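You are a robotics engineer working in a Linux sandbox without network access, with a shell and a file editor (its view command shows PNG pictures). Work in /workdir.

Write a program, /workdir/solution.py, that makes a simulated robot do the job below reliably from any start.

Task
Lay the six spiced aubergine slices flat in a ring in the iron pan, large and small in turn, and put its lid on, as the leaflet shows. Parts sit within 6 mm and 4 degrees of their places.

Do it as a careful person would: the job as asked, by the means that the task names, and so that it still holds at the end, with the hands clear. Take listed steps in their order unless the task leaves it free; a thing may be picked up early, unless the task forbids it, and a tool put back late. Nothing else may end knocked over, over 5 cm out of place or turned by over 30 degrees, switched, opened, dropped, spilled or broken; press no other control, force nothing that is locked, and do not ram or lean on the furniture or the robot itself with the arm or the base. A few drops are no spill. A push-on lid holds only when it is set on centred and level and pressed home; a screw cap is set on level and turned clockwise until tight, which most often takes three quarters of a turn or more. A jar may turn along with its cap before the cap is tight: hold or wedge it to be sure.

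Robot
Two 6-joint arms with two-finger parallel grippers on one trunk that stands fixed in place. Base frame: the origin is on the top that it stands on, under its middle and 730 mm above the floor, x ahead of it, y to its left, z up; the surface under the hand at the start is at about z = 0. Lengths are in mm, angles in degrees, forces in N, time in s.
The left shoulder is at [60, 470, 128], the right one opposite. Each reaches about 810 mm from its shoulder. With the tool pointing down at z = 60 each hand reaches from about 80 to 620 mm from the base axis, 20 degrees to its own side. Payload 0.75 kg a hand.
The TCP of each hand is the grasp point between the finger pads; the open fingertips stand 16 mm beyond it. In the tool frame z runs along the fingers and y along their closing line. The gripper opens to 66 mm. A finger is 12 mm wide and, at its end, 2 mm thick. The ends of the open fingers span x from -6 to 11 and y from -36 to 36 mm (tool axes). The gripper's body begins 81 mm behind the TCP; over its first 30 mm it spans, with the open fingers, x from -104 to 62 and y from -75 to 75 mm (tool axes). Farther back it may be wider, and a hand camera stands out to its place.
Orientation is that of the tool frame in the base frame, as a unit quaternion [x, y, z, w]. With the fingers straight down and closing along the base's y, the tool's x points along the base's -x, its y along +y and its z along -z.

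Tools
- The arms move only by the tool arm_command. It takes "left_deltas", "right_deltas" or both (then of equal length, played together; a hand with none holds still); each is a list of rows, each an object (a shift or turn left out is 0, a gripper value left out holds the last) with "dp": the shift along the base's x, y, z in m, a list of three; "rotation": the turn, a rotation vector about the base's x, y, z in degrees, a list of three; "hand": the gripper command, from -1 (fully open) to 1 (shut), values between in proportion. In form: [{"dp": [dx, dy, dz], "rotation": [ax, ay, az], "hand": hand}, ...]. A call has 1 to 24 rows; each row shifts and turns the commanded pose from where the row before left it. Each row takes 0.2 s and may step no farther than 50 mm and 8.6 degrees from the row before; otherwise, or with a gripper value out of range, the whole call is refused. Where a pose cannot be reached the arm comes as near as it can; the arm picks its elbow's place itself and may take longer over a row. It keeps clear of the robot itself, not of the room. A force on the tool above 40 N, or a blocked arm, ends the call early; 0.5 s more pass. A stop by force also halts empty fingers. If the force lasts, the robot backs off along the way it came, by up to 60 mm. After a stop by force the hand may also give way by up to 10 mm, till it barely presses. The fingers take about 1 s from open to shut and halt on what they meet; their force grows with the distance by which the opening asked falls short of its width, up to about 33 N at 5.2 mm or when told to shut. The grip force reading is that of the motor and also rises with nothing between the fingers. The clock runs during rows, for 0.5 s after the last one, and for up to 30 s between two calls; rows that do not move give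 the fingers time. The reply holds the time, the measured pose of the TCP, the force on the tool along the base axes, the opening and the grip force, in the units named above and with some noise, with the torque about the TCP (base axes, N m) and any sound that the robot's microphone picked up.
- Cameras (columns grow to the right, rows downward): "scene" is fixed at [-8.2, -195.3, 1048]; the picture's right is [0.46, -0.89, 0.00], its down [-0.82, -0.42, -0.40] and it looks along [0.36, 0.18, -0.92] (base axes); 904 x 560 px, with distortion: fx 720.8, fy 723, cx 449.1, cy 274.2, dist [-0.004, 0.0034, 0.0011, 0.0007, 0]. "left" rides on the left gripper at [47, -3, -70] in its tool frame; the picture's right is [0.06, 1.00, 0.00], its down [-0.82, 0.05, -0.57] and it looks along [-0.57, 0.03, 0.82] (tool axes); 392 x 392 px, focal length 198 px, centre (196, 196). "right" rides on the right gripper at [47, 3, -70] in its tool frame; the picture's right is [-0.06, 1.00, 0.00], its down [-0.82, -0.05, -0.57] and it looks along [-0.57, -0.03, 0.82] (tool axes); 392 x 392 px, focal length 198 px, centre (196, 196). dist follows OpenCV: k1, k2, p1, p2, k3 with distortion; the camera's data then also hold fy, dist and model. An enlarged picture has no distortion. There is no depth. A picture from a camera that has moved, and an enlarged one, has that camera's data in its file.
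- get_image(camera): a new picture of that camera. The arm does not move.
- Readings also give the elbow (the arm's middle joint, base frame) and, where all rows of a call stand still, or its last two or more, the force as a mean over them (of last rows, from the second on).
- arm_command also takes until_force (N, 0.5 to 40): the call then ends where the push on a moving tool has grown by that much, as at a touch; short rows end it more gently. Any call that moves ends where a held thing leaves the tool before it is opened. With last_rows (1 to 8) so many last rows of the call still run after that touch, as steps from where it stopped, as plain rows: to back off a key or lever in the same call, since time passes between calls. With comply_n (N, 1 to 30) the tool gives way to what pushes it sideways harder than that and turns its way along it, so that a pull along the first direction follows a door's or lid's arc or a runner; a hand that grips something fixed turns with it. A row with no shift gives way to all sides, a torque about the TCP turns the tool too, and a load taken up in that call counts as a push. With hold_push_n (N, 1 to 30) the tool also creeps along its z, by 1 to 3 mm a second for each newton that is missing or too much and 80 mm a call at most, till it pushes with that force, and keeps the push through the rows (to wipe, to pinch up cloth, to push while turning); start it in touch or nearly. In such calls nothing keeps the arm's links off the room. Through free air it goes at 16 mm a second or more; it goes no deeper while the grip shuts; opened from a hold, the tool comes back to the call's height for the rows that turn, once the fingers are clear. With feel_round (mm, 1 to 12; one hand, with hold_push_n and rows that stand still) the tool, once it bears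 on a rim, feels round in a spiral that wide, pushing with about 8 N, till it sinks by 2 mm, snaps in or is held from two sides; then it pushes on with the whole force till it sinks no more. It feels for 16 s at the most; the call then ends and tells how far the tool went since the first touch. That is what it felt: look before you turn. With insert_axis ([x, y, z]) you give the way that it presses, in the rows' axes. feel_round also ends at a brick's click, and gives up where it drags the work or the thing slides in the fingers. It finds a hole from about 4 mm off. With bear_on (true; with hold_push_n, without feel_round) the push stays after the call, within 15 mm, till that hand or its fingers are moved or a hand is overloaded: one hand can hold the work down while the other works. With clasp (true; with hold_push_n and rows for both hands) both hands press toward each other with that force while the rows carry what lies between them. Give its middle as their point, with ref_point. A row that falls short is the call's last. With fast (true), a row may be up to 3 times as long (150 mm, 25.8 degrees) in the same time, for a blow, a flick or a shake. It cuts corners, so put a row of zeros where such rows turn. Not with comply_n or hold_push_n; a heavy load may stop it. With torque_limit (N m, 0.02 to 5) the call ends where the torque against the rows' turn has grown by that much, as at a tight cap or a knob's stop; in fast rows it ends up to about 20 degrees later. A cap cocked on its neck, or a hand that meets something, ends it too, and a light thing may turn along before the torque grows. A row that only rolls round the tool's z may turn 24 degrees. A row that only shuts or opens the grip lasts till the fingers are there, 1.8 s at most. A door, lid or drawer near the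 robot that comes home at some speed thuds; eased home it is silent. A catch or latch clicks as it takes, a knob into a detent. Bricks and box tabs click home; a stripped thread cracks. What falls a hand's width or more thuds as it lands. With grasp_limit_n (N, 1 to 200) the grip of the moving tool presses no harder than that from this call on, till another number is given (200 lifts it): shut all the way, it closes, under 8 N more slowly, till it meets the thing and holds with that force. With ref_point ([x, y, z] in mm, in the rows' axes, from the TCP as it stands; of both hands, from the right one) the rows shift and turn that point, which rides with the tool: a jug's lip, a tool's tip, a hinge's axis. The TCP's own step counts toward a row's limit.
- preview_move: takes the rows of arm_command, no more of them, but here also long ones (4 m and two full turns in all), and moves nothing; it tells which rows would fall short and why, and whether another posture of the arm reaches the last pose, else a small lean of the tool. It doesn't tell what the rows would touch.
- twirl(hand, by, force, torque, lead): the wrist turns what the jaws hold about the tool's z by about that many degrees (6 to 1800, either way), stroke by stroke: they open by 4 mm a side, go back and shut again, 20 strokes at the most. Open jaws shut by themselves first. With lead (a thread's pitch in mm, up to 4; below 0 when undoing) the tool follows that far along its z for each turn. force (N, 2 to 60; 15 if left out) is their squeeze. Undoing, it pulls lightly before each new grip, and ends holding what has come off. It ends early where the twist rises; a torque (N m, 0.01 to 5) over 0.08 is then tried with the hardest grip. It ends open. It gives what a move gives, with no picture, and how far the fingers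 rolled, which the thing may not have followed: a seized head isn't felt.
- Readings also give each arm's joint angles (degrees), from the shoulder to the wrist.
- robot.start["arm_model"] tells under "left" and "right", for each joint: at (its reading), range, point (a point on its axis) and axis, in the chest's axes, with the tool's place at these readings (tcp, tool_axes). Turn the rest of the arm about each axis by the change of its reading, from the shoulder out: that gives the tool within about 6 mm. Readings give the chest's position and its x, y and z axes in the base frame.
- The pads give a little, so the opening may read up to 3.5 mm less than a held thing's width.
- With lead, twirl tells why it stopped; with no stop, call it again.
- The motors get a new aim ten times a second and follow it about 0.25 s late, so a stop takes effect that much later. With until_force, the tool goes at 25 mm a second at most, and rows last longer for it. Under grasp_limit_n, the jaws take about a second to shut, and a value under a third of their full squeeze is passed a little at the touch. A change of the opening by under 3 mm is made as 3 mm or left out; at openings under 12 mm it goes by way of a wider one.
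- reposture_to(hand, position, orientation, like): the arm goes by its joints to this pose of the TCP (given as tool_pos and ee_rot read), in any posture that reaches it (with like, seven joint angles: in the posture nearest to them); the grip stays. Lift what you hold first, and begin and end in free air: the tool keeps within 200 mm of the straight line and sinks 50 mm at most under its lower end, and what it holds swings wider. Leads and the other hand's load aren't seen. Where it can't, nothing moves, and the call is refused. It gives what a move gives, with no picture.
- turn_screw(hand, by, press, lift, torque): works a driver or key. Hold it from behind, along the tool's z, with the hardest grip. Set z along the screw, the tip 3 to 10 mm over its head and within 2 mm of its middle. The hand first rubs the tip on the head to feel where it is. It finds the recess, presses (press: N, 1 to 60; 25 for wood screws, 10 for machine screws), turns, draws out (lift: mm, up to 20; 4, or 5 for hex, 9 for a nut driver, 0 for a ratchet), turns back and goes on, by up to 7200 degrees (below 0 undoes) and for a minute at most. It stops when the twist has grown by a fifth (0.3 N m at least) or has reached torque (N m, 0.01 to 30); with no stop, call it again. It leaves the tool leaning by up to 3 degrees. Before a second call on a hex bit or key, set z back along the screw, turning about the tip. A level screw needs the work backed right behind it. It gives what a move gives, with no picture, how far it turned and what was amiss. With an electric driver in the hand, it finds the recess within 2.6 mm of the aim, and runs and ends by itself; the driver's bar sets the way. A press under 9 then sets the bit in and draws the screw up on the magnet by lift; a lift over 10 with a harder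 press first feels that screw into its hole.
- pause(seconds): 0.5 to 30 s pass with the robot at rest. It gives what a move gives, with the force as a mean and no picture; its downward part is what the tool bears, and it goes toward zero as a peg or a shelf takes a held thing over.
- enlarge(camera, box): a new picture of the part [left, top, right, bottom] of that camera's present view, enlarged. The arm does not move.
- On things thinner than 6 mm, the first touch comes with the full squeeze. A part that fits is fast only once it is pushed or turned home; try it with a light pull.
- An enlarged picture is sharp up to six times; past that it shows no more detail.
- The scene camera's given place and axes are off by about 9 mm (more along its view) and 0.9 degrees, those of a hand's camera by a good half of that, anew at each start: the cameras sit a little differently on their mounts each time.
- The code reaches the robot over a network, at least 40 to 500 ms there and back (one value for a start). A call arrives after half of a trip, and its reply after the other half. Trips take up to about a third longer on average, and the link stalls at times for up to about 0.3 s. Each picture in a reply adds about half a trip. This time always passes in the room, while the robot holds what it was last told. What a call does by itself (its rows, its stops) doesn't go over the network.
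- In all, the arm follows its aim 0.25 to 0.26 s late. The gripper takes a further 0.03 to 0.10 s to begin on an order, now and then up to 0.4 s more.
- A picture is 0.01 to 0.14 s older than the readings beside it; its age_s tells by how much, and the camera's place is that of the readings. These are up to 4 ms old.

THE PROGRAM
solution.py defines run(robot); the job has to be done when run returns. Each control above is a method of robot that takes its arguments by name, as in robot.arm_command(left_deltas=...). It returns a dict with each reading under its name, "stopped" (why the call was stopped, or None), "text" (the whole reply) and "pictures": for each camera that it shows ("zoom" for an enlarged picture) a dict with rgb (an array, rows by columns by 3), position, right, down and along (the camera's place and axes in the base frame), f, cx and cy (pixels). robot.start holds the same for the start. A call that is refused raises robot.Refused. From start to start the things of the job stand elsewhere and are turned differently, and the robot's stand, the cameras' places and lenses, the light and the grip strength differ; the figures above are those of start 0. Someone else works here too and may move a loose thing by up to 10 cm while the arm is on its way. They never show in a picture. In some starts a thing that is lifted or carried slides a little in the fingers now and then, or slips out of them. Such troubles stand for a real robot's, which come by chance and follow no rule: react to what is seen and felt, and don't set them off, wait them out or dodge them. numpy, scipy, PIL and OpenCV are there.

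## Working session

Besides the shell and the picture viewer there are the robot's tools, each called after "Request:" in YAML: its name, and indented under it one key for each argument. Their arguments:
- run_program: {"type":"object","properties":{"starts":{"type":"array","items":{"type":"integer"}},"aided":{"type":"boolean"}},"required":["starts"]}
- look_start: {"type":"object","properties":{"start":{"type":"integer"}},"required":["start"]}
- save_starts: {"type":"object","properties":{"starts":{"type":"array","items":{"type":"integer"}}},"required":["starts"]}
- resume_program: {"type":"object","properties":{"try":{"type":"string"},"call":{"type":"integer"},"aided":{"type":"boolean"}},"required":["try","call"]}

Start 0 reads:
time_s: 0.0
left_tool_pos: [288.6, 304.1, 315.6]
left_ee_rot: [0.001, 1.0, 0.005, -0.007]
left_wrist_force: [0.8, 0.2, 0.7]
left_moment: [-0.04, -0.02, -0.03]
left_width: 66.0
left_gripper_force: 0.0
left_joint angles: [36.0, -11.7, 0.0, 86.0, 0.0, 106.8, 35.8]
left_elbow: [57.9, 471.9, 433.9]
right_tool_pos: [394.5, -469.6, 202.2]
right_ee_rot: [-0.003, 1.0, -0.001, -0.01]
right_wrist_force: [-0.6, 0.1, -0.2]
right_moment: [-0.02, -0.03, -0.02]
right_width: 66.0
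right_gripper_force: 0.0
right_joint angles: [0.1, -3.7, 0.0, 99.3, -0.1, 85.5, -0.3]
right_elbow: [100.0, -470.1, 431.2]
chest position: [-0.0, 0.1, 128.1]
chest axes: [[1.0, 0.0, 0.0], [0.0, 1.0, 0.0], [0.0, 0.0, 1.0]]
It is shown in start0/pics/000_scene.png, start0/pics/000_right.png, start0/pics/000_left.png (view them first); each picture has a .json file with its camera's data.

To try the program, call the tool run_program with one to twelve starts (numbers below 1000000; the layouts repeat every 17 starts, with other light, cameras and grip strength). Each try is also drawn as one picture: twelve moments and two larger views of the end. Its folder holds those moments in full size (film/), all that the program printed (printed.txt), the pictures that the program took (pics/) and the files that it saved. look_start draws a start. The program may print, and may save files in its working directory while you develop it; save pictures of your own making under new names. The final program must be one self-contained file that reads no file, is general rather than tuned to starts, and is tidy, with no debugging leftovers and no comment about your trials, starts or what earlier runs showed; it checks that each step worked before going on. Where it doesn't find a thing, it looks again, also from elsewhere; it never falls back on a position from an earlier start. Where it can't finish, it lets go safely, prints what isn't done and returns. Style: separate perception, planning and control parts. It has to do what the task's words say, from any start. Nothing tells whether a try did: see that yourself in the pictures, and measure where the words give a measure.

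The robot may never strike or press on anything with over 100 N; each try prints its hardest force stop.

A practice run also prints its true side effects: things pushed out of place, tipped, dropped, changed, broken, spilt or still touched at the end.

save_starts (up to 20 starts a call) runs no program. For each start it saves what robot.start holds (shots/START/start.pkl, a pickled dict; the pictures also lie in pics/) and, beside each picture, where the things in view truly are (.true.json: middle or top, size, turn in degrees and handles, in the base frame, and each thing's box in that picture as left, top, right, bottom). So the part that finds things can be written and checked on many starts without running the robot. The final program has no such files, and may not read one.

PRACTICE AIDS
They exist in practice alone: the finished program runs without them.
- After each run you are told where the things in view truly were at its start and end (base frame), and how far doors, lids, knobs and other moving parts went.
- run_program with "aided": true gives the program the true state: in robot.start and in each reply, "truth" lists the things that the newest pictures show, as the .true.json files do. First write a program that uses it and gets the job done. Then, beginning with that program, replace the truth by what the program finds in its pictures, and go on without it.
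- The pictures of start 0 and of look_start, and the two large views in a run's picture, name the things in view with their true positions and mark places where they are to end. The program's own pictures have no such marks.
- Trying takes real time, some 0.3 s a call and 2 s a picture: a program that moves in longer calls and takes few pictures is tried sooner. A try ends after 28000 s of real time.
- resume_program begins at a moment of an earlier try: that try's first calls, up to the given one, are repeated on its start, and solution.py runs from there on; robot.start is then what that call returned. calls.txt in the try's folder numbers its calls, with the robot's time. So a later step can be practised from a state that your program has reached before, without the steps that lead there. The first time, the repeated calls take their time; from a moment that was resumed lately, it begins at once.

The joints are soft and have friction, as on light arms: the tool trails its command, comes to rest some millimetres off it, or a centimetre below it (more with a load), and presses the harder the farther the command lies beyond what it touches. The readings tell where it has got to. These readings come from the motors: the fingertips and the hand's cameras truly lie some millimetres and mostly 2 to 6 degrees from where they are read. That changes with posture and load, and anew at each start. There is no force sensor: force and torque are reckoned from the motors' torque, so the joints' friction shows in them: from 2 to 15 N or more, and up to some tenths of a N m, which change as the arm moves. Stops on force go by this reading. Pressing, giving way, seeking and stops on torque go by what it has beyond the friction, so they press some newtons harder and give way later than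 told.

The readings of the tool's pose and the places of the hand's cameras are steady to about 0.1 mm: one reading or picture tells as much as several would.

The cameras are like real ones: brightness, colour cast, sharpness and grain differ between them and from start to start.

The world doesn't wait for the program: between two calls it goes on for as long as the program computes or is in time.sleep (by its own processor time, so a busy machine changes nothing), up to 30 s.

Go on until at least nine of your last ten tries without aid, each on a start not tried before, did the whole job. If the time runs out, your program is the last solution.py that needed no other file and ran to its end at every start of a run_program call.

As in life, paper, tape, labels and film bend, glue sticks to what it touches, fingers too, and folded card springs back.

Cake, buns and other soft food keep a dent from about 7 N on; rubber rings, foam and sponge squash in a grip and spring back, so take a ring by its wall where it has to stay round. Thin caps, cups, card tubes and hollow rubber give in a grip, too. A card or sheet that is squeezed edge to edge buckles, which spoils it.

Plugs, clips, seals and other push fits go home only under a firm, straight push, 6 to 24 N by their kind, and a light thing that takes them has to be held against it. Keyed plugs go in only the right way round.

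```bash
cd /workdir; ls -laR . | head -50; cat start0/pics/*.json; nproc; free -g; python3 -c "import sys, numpy, scipy, cv2, PIL; print(sys.version, numpy.__version__, scipy.__version__, cv2.__version__)"
```

```text
.:
total 16
drwxr-xr-x  4 agent agent 4096 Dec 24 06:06 .
drwxr-xr-x 22 root  root  4096 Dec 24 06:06 ..
drwxr-xr-x  2 agent agent 4096 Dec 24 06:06 pics
drwxr-xr-x  3 agent agent 4096 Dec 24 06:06 start0

./pics:
total 8
drwxr-xr-x 2 agent agent 4096 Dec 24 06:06 .
drwxr-xr-x 4 agent agent 4096 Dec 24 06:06 ..

./start0:
total 12
drwxr-xr-x 3 agent agent 4096 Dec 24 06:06 .
drwxr-xr-x 4 agent agent 4096 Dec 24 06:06 ..
drwxr-xr-x 2 agent agent 4096 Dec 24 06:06 pics

./start0/pics:
total 1224
drwxr-xr-x 2 agent agent   4096 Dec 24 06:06 .
drwxr-xr-x 3 agent agent   4096 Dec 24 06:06 ..
-rw-r--r-- 1 agent agent    193 Jan  1  1970 000_left.json
-rw-r--r-- 1 agent agent 245622 Jan  1  1970 000_left.png
-rw-r--r-- 1 agent agent    198 Jan  1  1970 000_right.json
-rw-r--r-- 1 agent agent 225020 Jan  1  1970 000_right.png
-rw-r--r-- 1 agent agent    271 Jan  1  1970 000_scene.json
-rw-r--r-- 1 agent agent 758646 Jan  1  1970 000_scene.png
{"position": [242.7, 300.8, 385.4], "right": [-0.0572, 0.9983, 0.011], "down": [0.8249, 0.041, 0.5638], "along": [0.5625, 0.0414, -0.8257], "f": 197.6, "cx": 196.0, "cy": 196.0, "age_s": 0.043}{"position": [349.1, -467.6, 273.5], "right": [0.0526, 0.9986, -0.0032], "down": [0.8279, -0.0419, 0.5594], "along": [0.5585, -0.0321, -0.8289], "f": 197.6, "cx": 196.0, "cy": 196.0, "age_s": 0.021}{"position": [-8.2, -195.3, 1048.0], "right": [0.4561, -0.8899, 0.0], "down": [-0.8152, -0.4178, -0.4011], "along": [0.3569, 0.183, -0.916], "f": 720.8, "cx": 449.1, "cy": 274.2, "fy": 723.0, "dist": [-0.004, 0.0034, 0.0011, 0.0007, 0], "model":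 "radial", "age_s": 0.043}2
               total        used        free      shared  buff/cache   available
Mem:               3           0           3           0           0           3
Swap:              0           0           0
3.13.15 (main, Aug  5 2026, 12:25:43) [GCC 15.3.0] 2.3.5 1.16.1 4.12.0
```

View /workdir/start0/pics/000_scene.png

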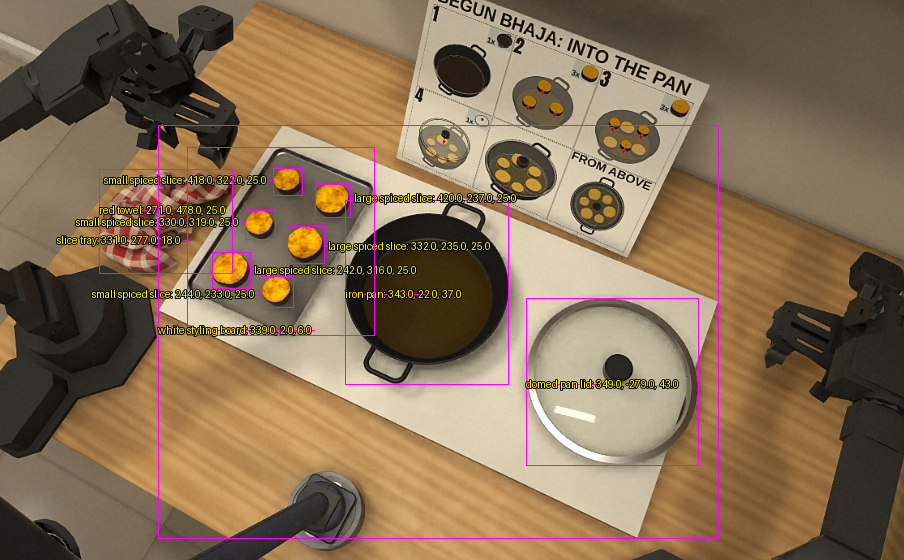

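View /workdir/start0/pics/000_right.png

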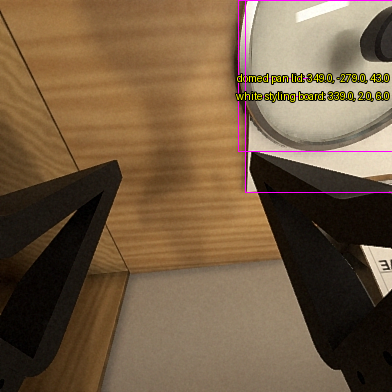

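View /workdir/start0/pics/000_left.png

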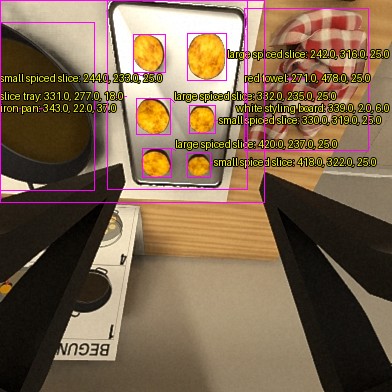

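Request:
save_starts:
  starts: [0,1,2,3,4,5,6,7,8,9,10,11,12,13,14,15,16]

```text
shots/0: start.pkl, pics/000_scene.true.json, pics/000_right.true.json, pics/000_left.true.json
shots/1: start.pkl, pics/000_scene.true.json, pics/000_right.true.json, pics/000_left.true.json
shots/2: start.pkl, pics/000_scene.true.json, pics/000_right.true.json, pics/000_left.true.json
shots/3: start.pkl, pics/000_scene.true.json, pics/000_right.true.json, pics/000_left.true.json
shots/4: start.pkl, pics/000_scene.true.json, pics/000_right.true.json, pics/000_left.true.json
shots/5: start.pkl, pics/000_scene.true.json, pics/000_right.true.json, pics/000_left.true.json
shots/6: start.pkl, pics/000_scene.true.json, pics/000_right.true.json, pics/000_left.true.json
shots/7: start.pkl, pics/000_scene.true.json, pics/000_right.true.json, pics/000_left.true.json
shots/8: start.pkl, pics/000_scene.true.json, pics/000_right.true.json, pics/000_left.true.json
shots/9: start.pkl, pics/000_scene.true.json, pics/000_right.true.json, pics/000_left.true.json
shots/10: start.pkl, pics/000_scene.true.json, pics/000_right.true.json, pics/000_left.true.json
shots/11: start.pkl, pics/000_scene.true.json, pics/000_right.true.json, pics/000_left.true.json
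shots/12: start.pkl, pics/000_scene.true.json, pics/000_right.true.json, pics/000_left.true.json
shots/13: start.pkl, pics/000_scene.true.json, pics/000_right.true.json, pics/000_left.true.json
shots/14: start.pkl, pics/000_scene.true.json, pics/000_right.true.json, pics/000_left.true.json
shots/15: start.pkl, pics/000_scene.true.json, pics/000_right.true.json, pics/000_left.true.json
shots/16: start.pkl, pics/000_scene.true.json, pics/000_right.true.json, pics/000_left.true.json
```

Request:
look_start:
  start: 1

```text
time_s: 0.0
left_tool_pos: [332.0, 377.3, 336.2]
left_ee_rot: [0.0, 1.0, 0.003, -0.008]
left_wrist_force: [-0.1, -0.4, 0.1]
left_moment: [0.0, -0.01, 0.0]
left_width: 66.1
left_gripper_force: 0.0
left_joint angles: [18.8, -9.6, 0.0, 79.7, 0.0, 111.0, 18.8]
left_elbow: [68.0, 467.2, 434.1]
right_tool_pos: [394.4, -470.0, 202.1]
right_ee_rot: [-0.004, 1.0, -0.001, -0.01]
right_wrist_force: [0.0, -0.8, -0.8]
right_moment: [0.01, 0.0, -0.01]
right_width: 66.1
right_gripper_force: 0.0
right_joint angles: [0.1, -3.7, 0.0, 99.3, -0.1, 85.6, -0.3]
right_elbow: [100.1, -470.1, 431.0]
chest position: [0.0, -0.1, 128.0]
chest axes: [[1.0, 0.0, 0.0], [0.0, 1.0, 0.0], [0.0, 0.0, 1.0]]
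pictures: runs/002_start1/pics/000_scene.png, runs/002_start1/pics/000_right.png, runs/002_start1/pics/000_left.png
```

```bash
cd /workdir; ls -R shots/0 runs; cat shots/0/pics/000_scene.true.json; echo; cat shots/0/pics/000_left.true.json; python3 -c "
import pickle
d=pickle.load(open('shots/0/start.pkl','rb'))
for k,v in d.items():
    if k=='pictures':
        for c,p in v.items(): print(c,{a:(b if a!='rgb' else b.shape) for a,b in p.items()})
    else: print(k,repr(v))
"
```

```text
runs:
002_start1

runs/002_start1:
pics

runs/002_start1/pics:
000_left.json
000_left.png
000_right.json
000_right.png
000_scene.json
000_scene.png

shots/0:
pics
start.pkl

shots/0/pics:
000_left.json
000_left.png
000_left.true.json
000_right.json
000_right.png
000_right.true.json
000_scene.json
000_scene.png
000_scene.true.json
{"time_s": 0.0, "things": [{"name": "iron pan", "centre": [343.0, 22.0, 37.0], "size": [245.0, 313.0, 50.0], "yaw": -88.0, "tilt": 0, "foot_top_z": [12.0, 62.0], "box": [345, 200, 508, 384]}, {"name": "large spiced slice", "centre": [242.0, 316.0, 25.0], "size": [55.0, 55.0, 18.0], "yaw": -88.0, "tilt": 0, "foot_top_z": [16.0, 34.0], "box": [212, 252, 250, 288]}, {"name": "small spiced slice", "centre": [244.0, 233.0, 25.0], "size": [44.0, 43.0, 18.0], "yaw": -18.0, "tilt": 0, "foot_top_z": [16.0, 34.0], "box": [261, 276, 293, 307]}, {"name": "large spiced slice", "centre": [332.0, 235.0, 25.0], "size": [55.0, 55.0, 18.0], "yaw": 52.0, "tilt": 0, "foot_top_z": [16.0, 34.0], "box": [287, 226, 324, 263]}, {"name": "small spiced slice", "centre": [418.0, 322.0, 25.0], "size": [44.0, 43.0, 18.0], "yaw": 122.0, "tilt": 0, "foot_top_z": [16.0, 34.0], "box": [273, 168, 302, 195]}, {"name": "large spiced slice", "centre": [420.0, 237.0, 25.0], "size": [55.0, 55.0, 18.0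], "yaw": -168.0, "tilt": 0, "foot_top_z": [16.0, 34.0], "box": [315, 184, 350, 217]}, {"name": "small spiced slice", "centre": [330.0, 319.0, 25.0], "size": [44.0, 43.0, 18.0], "yaw": -98.0, "tilt": 0, "foot_top_z": [16.0, 34.0], "box": [245, 210, 275, 239]}, {"name": "domed pan lid", "centre": [349.0, -279.0, 43.0], "size": [251.0, 251.0, 62.0], "yaw": -162.0, "tilt": 0, "foot_top_z": [12.0, 74.0], "box": [526, 298, 698, 465]}, {"name": "slice tray", "centre": [331.0, 277.0, 18.0], "size": [190.0, 290.0, 12.0], "yaw": -88.0, "tilt": 0, "foot_top_z": [12.0, 24.0], "box": [187, 147, 374, 335]}, {"name": "red towel", "centre": [271.0, 478.0, 25.0], "corners": [[184.0, 438.0, 13.0], [388.0, 419.0, 1.0], [350.0, 538.0, 5.0], [188.0, 535.0, 5.0]], "top_z": 76.0, "own_corners": [[364.0, 406.0, 1.0], [257.0, 498.0, 1.0], [221.0, 412.0, 1.0], [352.0, 522.0, 1.0]], "lies_open": 0.21, "box": [99, 169, 232, 273]}, {"name": "white styling board", "centre": [339.0, 2.0, 6.0], "size": [780.0, 380.0, 12.0], "yaw": -88.0, "tilt": 0, "foot_top_z": [0.0, 12.0], "box": [158, 125, 718, 538]}]}
{"time_s": 0.0, "things": [{"name": "iron pan", "centre": [343.0, 22.0, 37.0], "size": [245.0, 313.0, 50.0], "yaw": -88.0, "tilt": 0, "foot_top_z": [12.0, 62.0], "box": [0, 22, 94, 190]}, {"name": "large spiced slice", "centre": [242.0, 316.0, 25.0], "size": [55.0, 55.0, 18.0], "yaw": -88.0, "tilt": 0, "foot_top_z": [16.0, 34.0], "box": [187, 33, 226, 80]}, {"name": "small spiced slice", "centre": [244.0, 233.0, 25.0], "size": [44.0, 43.0, 18.0], "yaw": -18.0, "tilt": 0, "foot_top_z": [16.0, 34.0], "box": [133, 34, 165, 72]}, {"name": "large spiced slice", "centre": [332.0, 235.0, 25.0], "size": [55.0, 55.0, 18.0], "yaw": 52.0, "tilt": 0, "foot_top_z": [16.0, 34.0], "box": [136, 98, 170, 134]}, {"name":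 "small spiced slice", "centre": [418.0, 322.0, 25.0], "size": [44.0, 43.0, 18.0], "yaw": 122.0, "tilt": 0, "foot_top_z": [16.0, 34.0], "box": [187, 153, 210, 177]}, {"name": "large spiced slice", "centre": [420.0, 237.0, 25.0], "size": [55.0, 55.0, 18.0], "yaw": -168.0, "tilt": 0, "foot_top_z": [16.0, 34.0], "box": [142, 148, 171, 177]}, {"name": "small spiced slice", "centre": [330.0, 319.0, 25.0], "size": [44.0, 43.0, 18.0], "yaw": -98.0, "tilt": 0, "foot_top_z": [16.0, 34.0], "box": [189, 105, 215, 133]}, {"name": "domed pan lid", "centre": [349.0, -279.0, 43.0], "size": [251.0, 251.0, 62.0], "yaw": -162.0, "tilt": 0, "foot_top_z": [12.0, 74.0]}, {"name": "slice tray", "centre": [331.0, 277.0, 18.0], "size": [190.0, 290.0, 12.0], "yaw": -88.0, "tilt": 0, "foot_top_z": [12.0, 24.0], "box": [107, 0, 247, 189]}, {"name": "red towel", "centre": [271.0, 478.0, 25.0], "corners": [[184.0, 438.0, 13.0], [388.0, 419.0, 1.0], [350.0, 538.0, 5.0], [188.0, 535.0, 5.0]], "top_z": 76.0, "own_corners": [[364.0, 406.0, 1.0], [257.0, 498.0, 1.0], [221.0, 412.0, 1.0], [352.0, 522.0, 1.0]], "lies_open": 0.21, "box": [244, 8, 368, 150]}, {"name": "white styling board", "centre": [339.0, 2.0, 6.0], "size": [780.0, 380.0, 12.0], "yaw": -88.0, "tilt": 0, "foot_top_z": [0.0, 12.0], "box": [0, 0, 264, 202]}]}stopped None
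text 'time_s: 0.0\nleft_tool_pos: [288.6, 304.1, 315.6]\nleft_ee_rot: [0.001, 1.0, 0.005, -0.007]\nleft_wrist_force: [0.8, 0.2, 0.7]\nleft_moment: [-0.04, -0.02, -0.03]\nleft_width: 66.0\nleft_gripper_force: 0.0\nleft_joint angles: [36.0, -11.7, 0.0, 86.0, 0.0, 106.8, 35.8]\nleft_elbow: [57.9, 471.9, 433.9]\nright_tool_pos: [394.5, -469.6, 202.2]\nright_ee_rot: [-0.003, 1.0, -0.001, -0.01]\nright_wrist_force: [-0.6, 0.1, -0.2]\nright_moment: [-0.02, -0.03, -0.02]\nright_width: 66.0\nright_gripper_force: 0.0\nright_joint angles: [0.1, -3.7, 0.0, 99.3, -0.1, 85.5, -0.3]\nright_elbow: [100.0, -470.1, 431.2]\nchest position: [-0.0, 0.1, 128.1]\nchest axes: [[1.0, 0.0, 0.0], [0.0, 1.0, 0.0], [0.0, 0.0, 1.0]]'
time_s 0.0
left_tool_pos [288.6, 304.1, 315.6]
left_ee_rot [0.001, 1.0, 0.005, -0.007]
left_wrist_force [0.8, 0.2, 0.7]
left_moment [-0.04, -0.02, -0.03]
left_width 66.0
left_gripper_force 0.0
left_joint angles [36.0, -11.7, 0.0, 86.0, 0.0, 106.8, 35.8]
left_elbow [57.9, 471.9, 433.9]
right_tool_pos [394.5, -469.6, 202.2]
right_ee_rot [-0.003, 1.0, -0.001, -0.01]
right_wrist_force [-0.6, 0.1, -0.2]
right_moment [-0.02, -0.03, -0.02]
right_width 66.0
right_gripper_force 0.0
right_joint angles [0.1, -3.7, 0.0, 99.3, -0.1, 85.5, -0.3]
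right_elbow [100.0, -470.1, 431.2]
chest position [-0.0, 0.1, 128.1]
chest axes [[1.0, 0.0, 0.0], [0.0, 1.0, 0.0], [0.0, 0.0, 1.0]]
scene {'position': array([  -8.2, -195.3, 1048. ]), 'right': array([ 0.4561, -0.8899,  0.    ]), 'down': array([-0.8152, -0.4178, -0.4011]), 'along': array([ 0.3569,  0.183 , -0.916 ]), 'f': 720.8, 'cx': 449.1, 'cy': 274.2, 'fy': 723.0, 'dist': array([-0.004 ,  0.0034,  0.0011,  0.0007,  0.    ]), 'model': 'radial', 'age_s': 0.043, 'rgb': (560, 904, 3)}
right {'position': array([ 349.1, -467.6,  273.5]), 'right': array([ 0.0526,  0.9986, -0.0032]), 'down': array([ 0.8279, -0.0419,  0.5594]), 'along': array([ 0.5585, -0.0321, -0.8289]), 'f': 197.6, 'cx': 196.0, 'cy': 196.0, 'age_s': 0.021, 'rgb': (392, 392, 3)}
left {'position': array([242.7, 300.8, 385.4]), 'right': array([-0.0572,  0.9983,  0.011 ]), 'down': array([0.8249, 0.041 , 0.5638]), 'along': array([ 0.5625,  0.0414, -0.8257]), 'f': 197.6, 'cx': 196.0, 'cy': 196.0, 'age_s': 0.043, 'rgb': (392, 392, 3)}
arm_model {'left': {'at': [35.97, -11.72, 0.0, 86.0, 0.02, 106.76, 35.83], 'range': [[-175.0, 175.0], [-104.0, 70.0], [0.0, 0.0], [2.0, 178.0], [-175.0, 175.0], [-105.0, 126.0], [-175.0, 175.0]], 'point': [[60.0, 470.0, -48.0], [60.0, 470.0, 0.0], [60.0, 470.0, 0.0], [57.9, 471.5, 305.9], [213.7, 358.5, 360.1], [291.6, 301.9, 387.2], [290.0, 303.0, 282.5]], 'axis': [[0.0, 0.0, -1.0], [0.5874, 0.8093, 0.0], [0.0, 0.0, 0.0], [0.5874, 0.8093, 0.0], [-0.779, 0.5654, -0.271], [0.5875, 0.8092, -0.0003], [0.0148, -0.0104, 0.9998]], 'slides': [False, False, False, False, False, False, False], 'tcp': [288.7, 304.0, 187.5], 'tool_axes': [[-0.9999, 0.0018, 0.014], [0.0019, 0.9999, 0.0104], [-0.014, 0.0104, -0.9998]]}, 'right': {'at': [0.15, -3.73, 0.0, 99.35, -0.11, 85.54, -0.33], 'range': [[-175.0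, 175.0], [-104.0, 70.0], [0.0, 0.0], [2.0, 178.0], [-175.0, 175.0], [-105.0, 126.0], [-175.0, 175.0]], 'point': [[60.0, -470.0, -48.0], [60.0, -470.0, 0.0], [60.0, -470.0, 0.0], [99.9, -469.9, 303.3], [299.0, -469.4, 283.7], [398.5, -469.1, 273.9], [396.4, -469.3, 169.2]], 'axis': [[0.0, 0.0, 1.0], [-0.0026, 1.0, 0.0], [0.0, 0.0, 0.0], [-0.0026, 1.0, 0.0], [0.9952, 0.0026, -0.098], [-0.0028, 1.0, -0.0019], [-0.0202, -0.002, -0.9998]], 'slides': [False, False, False, False, False, False, False], 'tcp': [394.5, -469.5, 74.2], 'tool_axes': [[-0.9998, -0.0077, 0.0195], [-0.0078, 1.0, -0.0018], [-0.0195, -0.002, -0.9998]]}}
```

View /workdir/runs/002_start1/pics/000_scene.png

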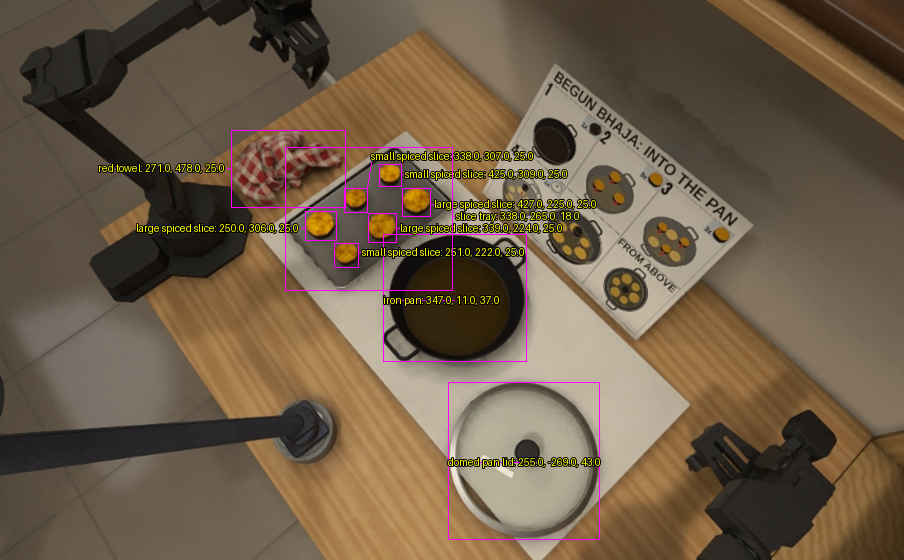

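```bash
cd /workdir; mkdir -p tmp; cat > tmp/mont.py <<'E'
import pickle, json, numpy as np, cv2
ims=[]
for s in range(17):
    d=pickle.load(open(f'shots/{s}/start.pkl','rb'))
    t=json.load(open(f'shots/{s}/pics/000_scene.true.json'))
    print('---',s, 'cam',d['scene']['position'],d['scene']['along'],d['scene']['f'],d['scene']['rgb'].shape, d['left']['f'], d['left']['rgb'].shape, d['left_tool_pos'],d['right_tool_pos'])
    for th in t['things']:
        print('   ',th['name'],th['centre'],th.get('size'),th.get('yaw'))
    im=cv2.resize(d['scene']['rgb'],(603,373),interpolation=cv2.INTER_AREA)
    cv2.putText(im,str(s),(5,25),0,1,(255,0,0),2)
    ims.append(im)
ims.append(ims[0]*0)
for k in range(2):
    M=np.vstack([np.hstack(ims[9*k+3*r:9*k+3*r+3]) for r in range(3)])
    cv2.imwrite(f'tmp/m{k}.png',M[...,::-1])
E
python3 tmp/mont.py
```

```text
Traceback (most recent call last):
  File "/workdir/tmp/mont.py", line 6, in <module>
    print('---',s, 'cam',d['scene']['position'],d['scene']['along'],d['scene']['f'],d['scene']['rgb'].shape, d['left']['f'], d['left']['rgb'].shape, d['left_tool_pos'],d['right_tool_pos'])
                         ~^^^^^^^^^
KeyError: 'scene'
```

View /workdir/tmp/m0.png

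```text
The path /workdir/tmp/m0.png does not exist. Please provide a valid path.
```

View /workdir/tmp/m1.png

```text
The path /workdir/tmp/m1.png does not exist. Please provide a valid path.
```

```bash
cd /workdir; sed -i "s/d\['scene'\]/d['pictures']['scene']/g; s/d\['left'\]/d['pictures']['left']/g" tmp/mont.py; python3 tmp/mont.py
```

```text
--- 0 cam [  -8.2 -195.3 1048. ] [ 0.3569  0.183  -0.916 ] 720.8 (560, 904, 3) 197.6 (392, 392, 3) [288.6, 304.1, 315.6] [394.5, -469.6, 202.2]
    iron pan [343.0, 22.0, 37.0] [245.0, 313.0, 50.0] -88.0
    large spiced slice [242.0, 316.0, 25.0] [55.0, 55.0, 18.0] -88.0
    small spiced slice [244.0, 233.0, 25.0] [44.0, 43.0, 18.0] -18.0
    large spiced slice [332.0, 235.0, 25.0] [55.0, 55.0, 18.0] 52.0
    small spiced slice [418.0, 322.0, 25.0] [44.0, 43.0, 18.0] 122.0
    large spiced slice [420.0, 237.0, 25.0] [55.0, 55.0, 18.0] -168.0
    small spiced slice [330.0, 319.0, 25.0] [44.0, 43.0, 18.0] -98.0
    domed pan lid [349.0, -279.0, 43.0] [251.0, 251.0, 62.0] -162.0
    slice tray [331.0, 277.0, 18.0] [190.0, 290.0, 12.0] -88.0
    red towel [271.0, 478.0, 25.0] None None
    white styling board [339.0, 2.0, 6.0] [780.0, 380.0, 12.0] -88.0
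--- 1 cam [  81.9 -279.2 1032.7] [ 0.2423  0.2866 -0.9269] 583.9 (560, 904, 3) 197.6 (392, 392, 3) [332.0, 377.3, 336.2] [394.4, -470.0, 202.1]
    iron pan [347.0, 11.0, 37.0] [245.0, 313.0, 50.0] -89.0
    large spiced slice [250.0, 306.0, 25.0] [55.0, 55.0, 18.0] -89.0
    small spiced slice [251.0, 222.0, 25.0] [44.0, 43.0, 18.0] -19.0
    large spiced slice [339.0, 224.0, 25.0] [55.0, 55.0, 18.0] 51.0
    small spiced slice [425.0, 309.0, 25.0] [44.0, 43.0, 18.0] 121.0
    large spiced slice [427.0, 225.0, 25.0] [55.0, 55.0, 18.0] -169.0
    small spiced slice [338.0, 307.0, 25.0] [44.0, 43.0, 18.0] -99.0
    domed pan lid [255.0, -269.0, 43.0] [251.0, 251.0, 62.0] -7.0
    red towel [271.0, 478.0, 25.0] None None
    slice tray [338.0, 265.0, 18.0] [190.0, 290.0, 12.0] -89.0
--- 2 cam [-218.5  499.7  805.1] [ 0.5292 -0.4792 -0.7002] 746.7 (560, 904, 3) 197.6 (392, 392, 3) [299.2, 387.3, 302.2] [394.6, -469.8, 202.1]
    iron pan [349.0, 14.0, 37.0] [245.0, 313.0, 50.0] -90.0
    large spiced slice [256.0, 311.0, 25.0] [55.0, 55.0, 18.0] -90.0
    small spiced slice [257.0, 227.0, 25.0] [44.0, 43.0, 18.0] -20.0
    large spiced slice [345.0, 228.0, 25.0] [55.0, 55.0, 18.0] 50.0
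    small spiced slice [432.0, 311.0, 25.0] [44.0, 43.0, 18.0] 120.0
    large spiced slice [432.0, 227.0, 25.0] [55.0, 55.0, 18.0] -170.0
    small spiced slice [344.0, 311.0, 25.0] [44.0, 43.0, 18.0] -100.0
    domed pan lid [349.0, -352.0, 43.0] [251.0, 251.0, 62.0] 66.0
    red towel [271.0, 478.0, 25.0] None None
    slice tray [344.0, 269.0, 18.0] [190.0, 290.0, 12.0] -90.0
--- 3 cam [-167.5 -508.5  830.8] [ 0.4299  0.5423 -0.7219] 617.2 (560, 904, 3) 197.6 (392, 392, 3) [315.6, 462.8, 299.6] [394.9, -470.4, 202.4]
    iron pan [334.0, 21.0, 37.0] [245.0, 313.0, 50.0] -93.0
    large spiced slice [254.0, 322.0, 25.0] [55.0, 55.0, 18.0] -93.0
    small spiced slice [251.0, 238.0, 25.0] [44.0, 43.0, 18.0] -23.0
    large spiced slice [339.0, 234.0, 25.0] [55.0, 55.0, 18.0] 47.0
    small spiced slice [430.0, 314.0, 25.0] [44.0, 43.0, 18.0] 117.0
    large spiced slice [426.0, 230.0, 25.0] [55.0, 55.0, 18.0] -173.0
    small spiced slice [342.0, 318.0, 25.0] [44.0, 43.0, 18.0] -103.0
    domed pan lid [286.0, -314.0, 43.0] [251.0, 251.0, 62.0] 90.0
    red towel [271.0, 478.0, 25.0] None None
    slice tray [340.0, 276.0, 18.0] [190.0, 290.0, 12.0] -93.0
--- 4 cam [-132.8  479.8  825.9] [ 0.4865 -0.4684 -0.7375] 741.1 (560, 904, 3) 197.6 (392, 392, 3) [334.7, 332.4, 264.3] [394.5, -469.7, 201.8]
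    iron pan [356.0, 0.0, 37.0] [245.0, 313.0, 50.0] -90.0
    large spiced slice [263.0, 297.0, 25.0] [55.0, 55.0, 18.0] -90.0
    small spiced slice [263.0, 213.0, 25.0] [44.0, 43.0, 18.0] -20.0
    large spiced slice [351.0, 213.0, 25.0] [55.0, 55.0, 18.0] 50.0
    small spiced slice [439.0, 297.0, 25.0] [44.0, 43.0, 18.0] 120.0
    large spiced slice [439.0, 213.0, 25.0] [55.0, 55.0, 18.0] -170.0
    small spiced slice [351.0, 297.0, 25.0] [44.0, 43.0, 18.0] -100.0
    domed pan lid [387.0, -355.0, 43.0] [251.0, 251.0, 62.0] -91.0
    slice tray [351.0, 255.0, 18.0] [190.0, 290.0, 12.0] -90.0
    red towel [271.0, 478.0, 25.0] None None
    white styling board [351.0, -20.0, 6.0] [780.0, 380.0, 12.0] -90.0
--- 5 cam [-114.9  458.3  897.7] [ 0.4527 -0.4113 -0.7911] 689.9 (560, 904, 3) 197.6 (392, 392, 3) [325.8, 412.1, 306.9] [394.9, -470.0, 202.2]
    iron pan [336.0, 13.0, 37.0] [245.0, 313.0, 50.0] -89.0
    large spiced slice [239.0, 308.0, 25.0] [55.0, 55.0, 18.0] -89.0
    small spiced slice [240.0, 224.0, 25.0] [44.0, 43.0, 18.0] -19.0
    large spiced slice [328.0, 226.0, 25.0] [55.0, 55.0, 18.0] 51.0
    small spiced slice [414.0, 311.0, 25.0] [44.0, 43.0, 18.0] 121.0
    large spiced slice [416.0, 227.0, 25.0] [55.0, 55.0, 18.0] -169.0
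    small spiced slice [327.0, 310.0, 25.0] [44.0, 43.0, 18.0] -99.0
    domed pan lid [344.0, -324.0, 43.0] [251.0, 251.0, 62.0] 84.0
    red towel [271.0, 478.0, 25.0] None None
    slice tray [327.0, 268.0, 18.0] [190.0, 290.0, 12.0] -89.0
--- 6 cam [ 101.3  -39.4 1094.4] [ 0.1693  0.0257 -0.9852] 684.0 (560, 904, 3) 197.6 (392, 392, 3) [281.1, 311.0, 343.4] [286.8, -12.4, 228.7]
    iron pan [332.0, -7.0, 37.0] [245.0, 313.0, 50.0] -90.0
    large spiced slice [251.0, 271.0, 25.0] [55.0, 55.0, 18.0] -89.0
    small spiced slice [252.0, 187.0, 25.0] [44.0, 43.0, 18.0] -19.0
    large spiced slice [340.0, 188.0, 25.0] [55.0, 55.0, 18.0] 51.0
    small spiced slice [427.0, 273.0, 25.0] [44.0, 43.0, 18.0] 121.0
    large spiced slice [427.0, 189.0, 25.0] [55.0, 55.0, 18.0] -169.0
    small spiced slice [339.0, 272.0, 25.0] [44.0, 43.0, 18.0] -99.0
    domed pan lid [339.0, -333.0, 43.0] [251.0, 251.0, 62.0] 166.0
    white styling board [342.0, -45.0, 6.0] [780.0, 380.0, 12.0] -89.0
    slice tray [339.0, 230.0, 18.0] [190.0, 290.0, 12.0] -89.0
    red towel [271.0, 428.0, 25.0] None None
    pan leaflet [646.0, -70.0, 133.0] [420.0, 193.0, 265.0] -90.0
--- 7 cam [-420.  1127.4 1180.1] [ 0.441  -0.6361 -0.6332] 746.7 (560, 904, 3) 197.6 (392, 392, 3) [392.3, 435.7, 271.0] [394.6, -469.8, 202.1]
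    iron pan [343.0, 70.0, 37.0] [245.0, 313.0, 50.0] -91.0
    large spiced slice [257.0, 368.0, 25.0] [55.0, 55.0, 18.0] -91.0
    small spiced slice [255.0, 284.0, 25.0] [44.0, 43.0, 18.0] -21.0
    large spiced slice [343.0, 283.0, 25.0] [55.0, 55.0, 18.0] 49.0
    small spiced slice [433.0, 365.0, 25.0] [44.0, 43.0, 18.0] 119.0
    large spiced slice [431.0, 281.0, 25.0] [55.0, 55.0, 18.0] -171.0
    small spiced slice [345.0, 366.0, 25.0] [44.0, 43.0, 18.0] -101.0
    domed pan lid [274.0, -248.0, 43.0] [251.0, 251.0, 62.0] -55.0
    slice tray [344.0, 325.0, 18.0] [190.0, 290.0, 12.0] -91.0
    red towel [271.0, 528.0, 25.0] None None
--- 8 cam [  97.  -587.7  918.6] [ 0.1808  0.5699 -0.8015] 584.1 (560, 904, 3) 197.6 (392, 392, 3) [299.7, 349.0, 330.0] [394.8, -469.5, 202.2]
    iron pan [337.0, 17.0, 37.0] [245.0, 313.0, 50.0] -89.0
    large spiced slice [237.0, 311.0, 25.0] [55.0, 55.0, 18.0] -89.0
    small spiced slice [239.0, 227.0, 25.0] [44.0, 43.0, 18.0] -19.0
    large spiced slice [327.0, 230.0, 25.0] [55.0, 55.0, 18.0] 51.0
    small spiced slice [412.0, 316.0, 25.0] [44.0, 43.0, 18.0] 121.0
    large spiced slice [414.0, 232.0, 25.0] [55.0, 55.0, 18.0] -169.0
    small spiced slice [325.0, 313.0, 25.0] [44.0, 43.0, 18.0] -99.0
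    domed pan lid [361.0, -282.0, 43.0] [251.0, 251.0, 62.0] -107.0
    slice tray [326.0, 272.0, 18.0] [190.0, 290.0, 12.0] -89.0
    red towel [271.0, 478.0, 25.0] None None
--- 9 cam [-585.2 1412.  1436.3] [ 0.4136 -0.6646 -0.6223] 746.7 (560, 904, 3) 197.6 (392, 392, 3) [359.2, 304.7, 257.3] [287.2, -9.1, 227.2]
    iron pan [347.0, -27.0, 37.0] [245.0, 313.0, 50.0] -91.0
    large spiced slice [260.0, 271.0, 25.0] [55.0, 55.0, 18.0] -91.0
    small spiced slice [259.0, 188.0, 25.0] [44.0, 43.0, 18.0] -21.0
    large spiced slice [347.0, 186.0, 25.0] [55.0, 55.0, 18.0] 49.0
    small spiced slice [436.0, 268.0, 25.0] [44.0, 43.0, 18.0] 119.0
    large spiced slice [434.0, 184.0, 25.0] [55.0, 55.0, 18.0] -171.0
    small spiced slice [348.0, 270.0, 25.0] [44.0, 43.0, 18.0] -101.0
    domed pan lid [285.0, -342.0, 43.0] [251.0, 251.0, 62.0] -87.0
    white styling board [342.0, -47.0, 6.0] [780.0, 380.0, 12.0] -91.0
    slice tray [347.0, 228.0, 18.0] [190.0, 290.0, 12.0] -91.0
    red towel [271.0, 428.0, 25.0] None None
    pan leaflet [646.0, -70.0, 133.0] [420.0, 193.0, 265.0] -90.0
--- 10 cam [-291.7 -626.7 1164.3] [ 0.4626  0.4613 -0.7571] 746.7 (560, 904, 3) 197.6 (392, 392, 3) [264.4, 325.3, 320.5] [394.6, -469.6, 202.3]
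    iron pan [356.0, 50.0, 37.0] [245.0, 313.0, 50.0] -90.0
    large spiced slice [263.0, 347.0, 25.0] [55.0, 55.0, 18.0] -90.0
    small spiced slice [263.0, 263.0, 25.0] [44.0, 43.0, 18.0] -20.0
    large spiced slice [351.0, 263.0, 25.0] [55.0, 55.0, 18.0] 50.0
    small spiced slice [439.0, 347.0, 25.0] [44.0, 43.0, 18.0] 120.0
    large spiced slice [439.0, 263.0, 25.0] [55.0, 55.0, 18.0] -170.0
    small spiced slice [351.0, 347.0, 25.0] [44.0, 43.0, 18.0] -100.0
    domed pan lid [336.0, -278.0, 43.0] [251.0, 251.0, 62.0] -21.0
    slice tray [351.0, 305.0, 18.0] [190.0, 290.0, 12.0] -90.0
    red towel [271.0, 528.0, 25.0] None None
    white styling board [351.0, 30.0, 6.0] [780.0, 380.0, 12.0] -90.0
--- 11 cam [ -64.6 -620.6  852.7] [ 0.3836  0.5843 -0.7152] 667.0 (560, 904, 3) 197.6 (392, 392, 3) [289.6, 303.1, 330.2] [394.7, -469.0, 202.2]
    iron pan [358.0, -7.0, 37.0] [245.0, 313.0, 50.0] -94.0
    large spiced slice [249.0, 319.0, 25.0] [55.0, 55.0, 18.0] -90.0
    small spiced slice [249.0, 235.0, 25.0] [44.0, 43.0, 18.0] -20.0
    large spiced slice [337.0, 235.0, 25.0] [55.0, 55.0, 18.0] 50.0
    small spiced slice [425.0, 319.0, 25.0] [44.0, 43.0, 18.0] 120.0
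    large spiced slice [425.0, 235.0, 25.0] [55.0, 55.0, 18.0] -170.0
    small spiced slice [337.0, 319.0, 25.0] [44.0, 43.0, 18.0] -100.0
    domed pan lid [293.0, -347.0, 43.0] [251.0, 251.0, 62.0] 75.0
    slice tray [337.0, 277.0, 18.0] [190.0, 290.0, 12.0] -90.0
    red towel [271.0, 478.0, 25.0] None None
    white styling board [336.0, 2.0, 6.0] [780.0, 380.0, 12.0] -90.0
--- 12 cam [-137.2  490.1  860.2] [ 0.472  -0.4537 -0.7559] 722.9 (560, 904, 3) 197.6 (392, 392, 3) [333.0, 469.7, 293.3] [394.6, -469.4, 202.1]
    iron pan [340.0, 24.0, 37.0] [245.0, 313.0, 50.0] -89.0
    large spiced slice [243.0, 319.0, 25.0] [55.0, 55.0, 18.0] -89.0
    small spiced slice [244.0, 235.0, 25.0] [44.0, 43.0, 18.0] -19.0
    large spiced slice [332.0, 237.0, 25.0] [55.0, 55.0, 18.0] 51.0
    small spiced slice [419.0, 322.0, 25.0] [44.0, 43.0, 18.0] 121.0
    large spiced slice [420.0, 238.0, 25.0] [55.0, 55.0, 18.0] -169.0
    small spiced slice [331.0, 320.0, 25.0] [44.0, 43.0, 18.0] -99.0
    domed pan lid [255.0, -271.0, 43.0] [251.0, 251.0, 62.0] 95.0
    red towel [271.0, 478.0, 25.0] None None
    slice tray [332.0, 279.0, 18.0] [190.0, 290.0, 12.0] -89.0
--- 13 cam [  75.9 -245.9 1072.9] [ 0.1999  0.2915 -0.9355] 615.8 (560, 904, 3) 197.6 (392, 392, 3) [298.9, 293.5, 310.4] [394.1, -469.8, 202.4]
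    iron pan [345.0, -7.0, 37.0] [245.0, 313.0, 50.0] 177.0
    large spiced slice [246.0, 307.0, 25.0] [55.0, 55.0, 18.0] -91.0
    small spiced slice [245.0, 223.0, 25.0] [44.0, 43.0, 18.0] -21.0
    large spiced slice [333.0, 222.0, 25.0] [55.0, 55.0, 18.0] 49.0
    small spiced slice [422.0, 304.0, 25.0] [44.0, 43.0, 18.0] 119.0
    large spiced slice [420.0, 220.0, 25.0] [55.0, 55.0, 18.0] -171.0
    small spiced slice [334.0, 306.0, 25.0] [44.0, 43.0, 18.0] -101.0
    domed pan lid [365.0, -326.0, 43.0] [251.0, 251.0, 62.0] 85.0
    slice tray [333.0, 264.0, 18.0] [190.0, 290.0, 12.0] -91.0
    red towel [271.0, 478.0, 25.0] None None
    white styling board [328.0, -11.0, 6.0] [780.0, 380.0, 12.0] -91.0
--- 14 cam [-148.3  478.9  800.6] [ 0.4745 -0.4964 -0.7269] 712.6 (560, 904, 3) 197.6 (392, 392, 3) [337.5, 331.0, 253.8] [394.6, -468.8, 202.1]
    iron pan [356.0, 0.0, 37.0] [245.0, 313.0, 50.0] -90.0
    large spiced slice [263.0, 297.0, 25.0] [55.0, 55.0, 18.0] -90.0
    small spiced slice [263.0, 213.0, 25.0] [44.0, 43.0, 18.0] -20.0
    large spiced slice [351.0, 213.0, 25.0] [55.0, 55.0, 18.0] 50.0
    small spiced slice [439.0, 297.0, 25.0] [44.0, 43.0, 18.0] 120.0
    large spiced slice [439.0, 213.0, 25.0] [55.0, 55.0, 18.0] -170.0
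    small spiced slice [351.0, 297.0, 25.0] [44.0, 43.0, 18.0] -100.0
    domed pan lid [325.0, -369.0, 43.0] [251.0, 251.0, 62.0] 65.0
    slice tray [351.0, 255.0, 18.0] [190.0, 290.0, 12.0] -90.0
    red towel [271.0, 478.0, 25.0] None None
    white styling board [351.0, -20.0, 6.0] [780.0, 380.0, 12.0] -90.0
--- 15 cam [-81.4 516.7 874.4] [ 0.4228 -0.4878 -0.7637] 702.8 (560, 904, 3) 197.6 (392, 392, 3) [313.4, 401.3, 293.2] [394.6, -470.1, 202.2]
    iron pan [356.0, 0.0, 37.0] [245.0, 313.0, 50.0] -90.0
    large spiced slice [263.0, 297.0, 25.0] [55.0, 55.0, 18.0] -90.0
    small spiced slice [263.0, 213.0, 25.0] [44.0, 43.0, 18.0] -20.0
    large spiced slice [351.0, 213.0, 25.0] [55.0, 55.0, 18.0] 50.0
    small spiced slice [439.0, 297.0, 25.0] [44.0, 43.0, 18.0] 120.0
    large spiced slice [439.0, 213.0, 25.0] [55.0, 55.0, 18.0] -170.0
    small spiced slice [351.0, 297.0, 25.0] [44.0, 43.0, 18.0] -100.0
    domed pan lid [327.0, -319.0, 43.0] [251.0, 251.0, 62.0] -153.0
    red towel [271.0, 478.0, 25.0] None None
    slice tray [351.0, 255.0, 18.0] [190.0, 290.0, 12.0] -90.0
--- 16 cam [-216.5 -682.6  739.2] [ 0.478  0.684 -0.551] 746.7 (560, 904, 3) 197.6 (392, 392, 3) [362.1, 351.8, 297.4] [394.8, -469.6, 202.0]
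    iron pan [356.0, 0.0, 37.0] [245.0, 313.0, 50.0] -90.0
    large spiced slice [263.0, 297.0, 25.0] [55.0, 55.0, 18.0] -90.0
    small spiced slice [263.0, 213.0, 25.0] [44.0, 43.0, 18.0] -20.0
    large spiced slice [351.0, 213.0, 25.0] [55.0, 55.0, 18.0] 50.0
    small spiced slice [439.0, 297.0, 25.0] [44.0, 43.0, 18.0] 120.0
    large spiced slice [439.0, 213.0, 25.0] [55.0, 55.0, 18.0] -170.0
    small spiced slice [351.0, 297.0, 25.0] [44.0, 43.0, 18.0] -100.0
    domed pan lid [324.0, -349.0, 43.0] [251.0, 251.0, 62.0] -38.0
    slice tray [351.0, 255.0, 18.0] [190.0, 290.0, 12.0] -90.0
    red towel [271.0, 478.0, 25.0] None None
```

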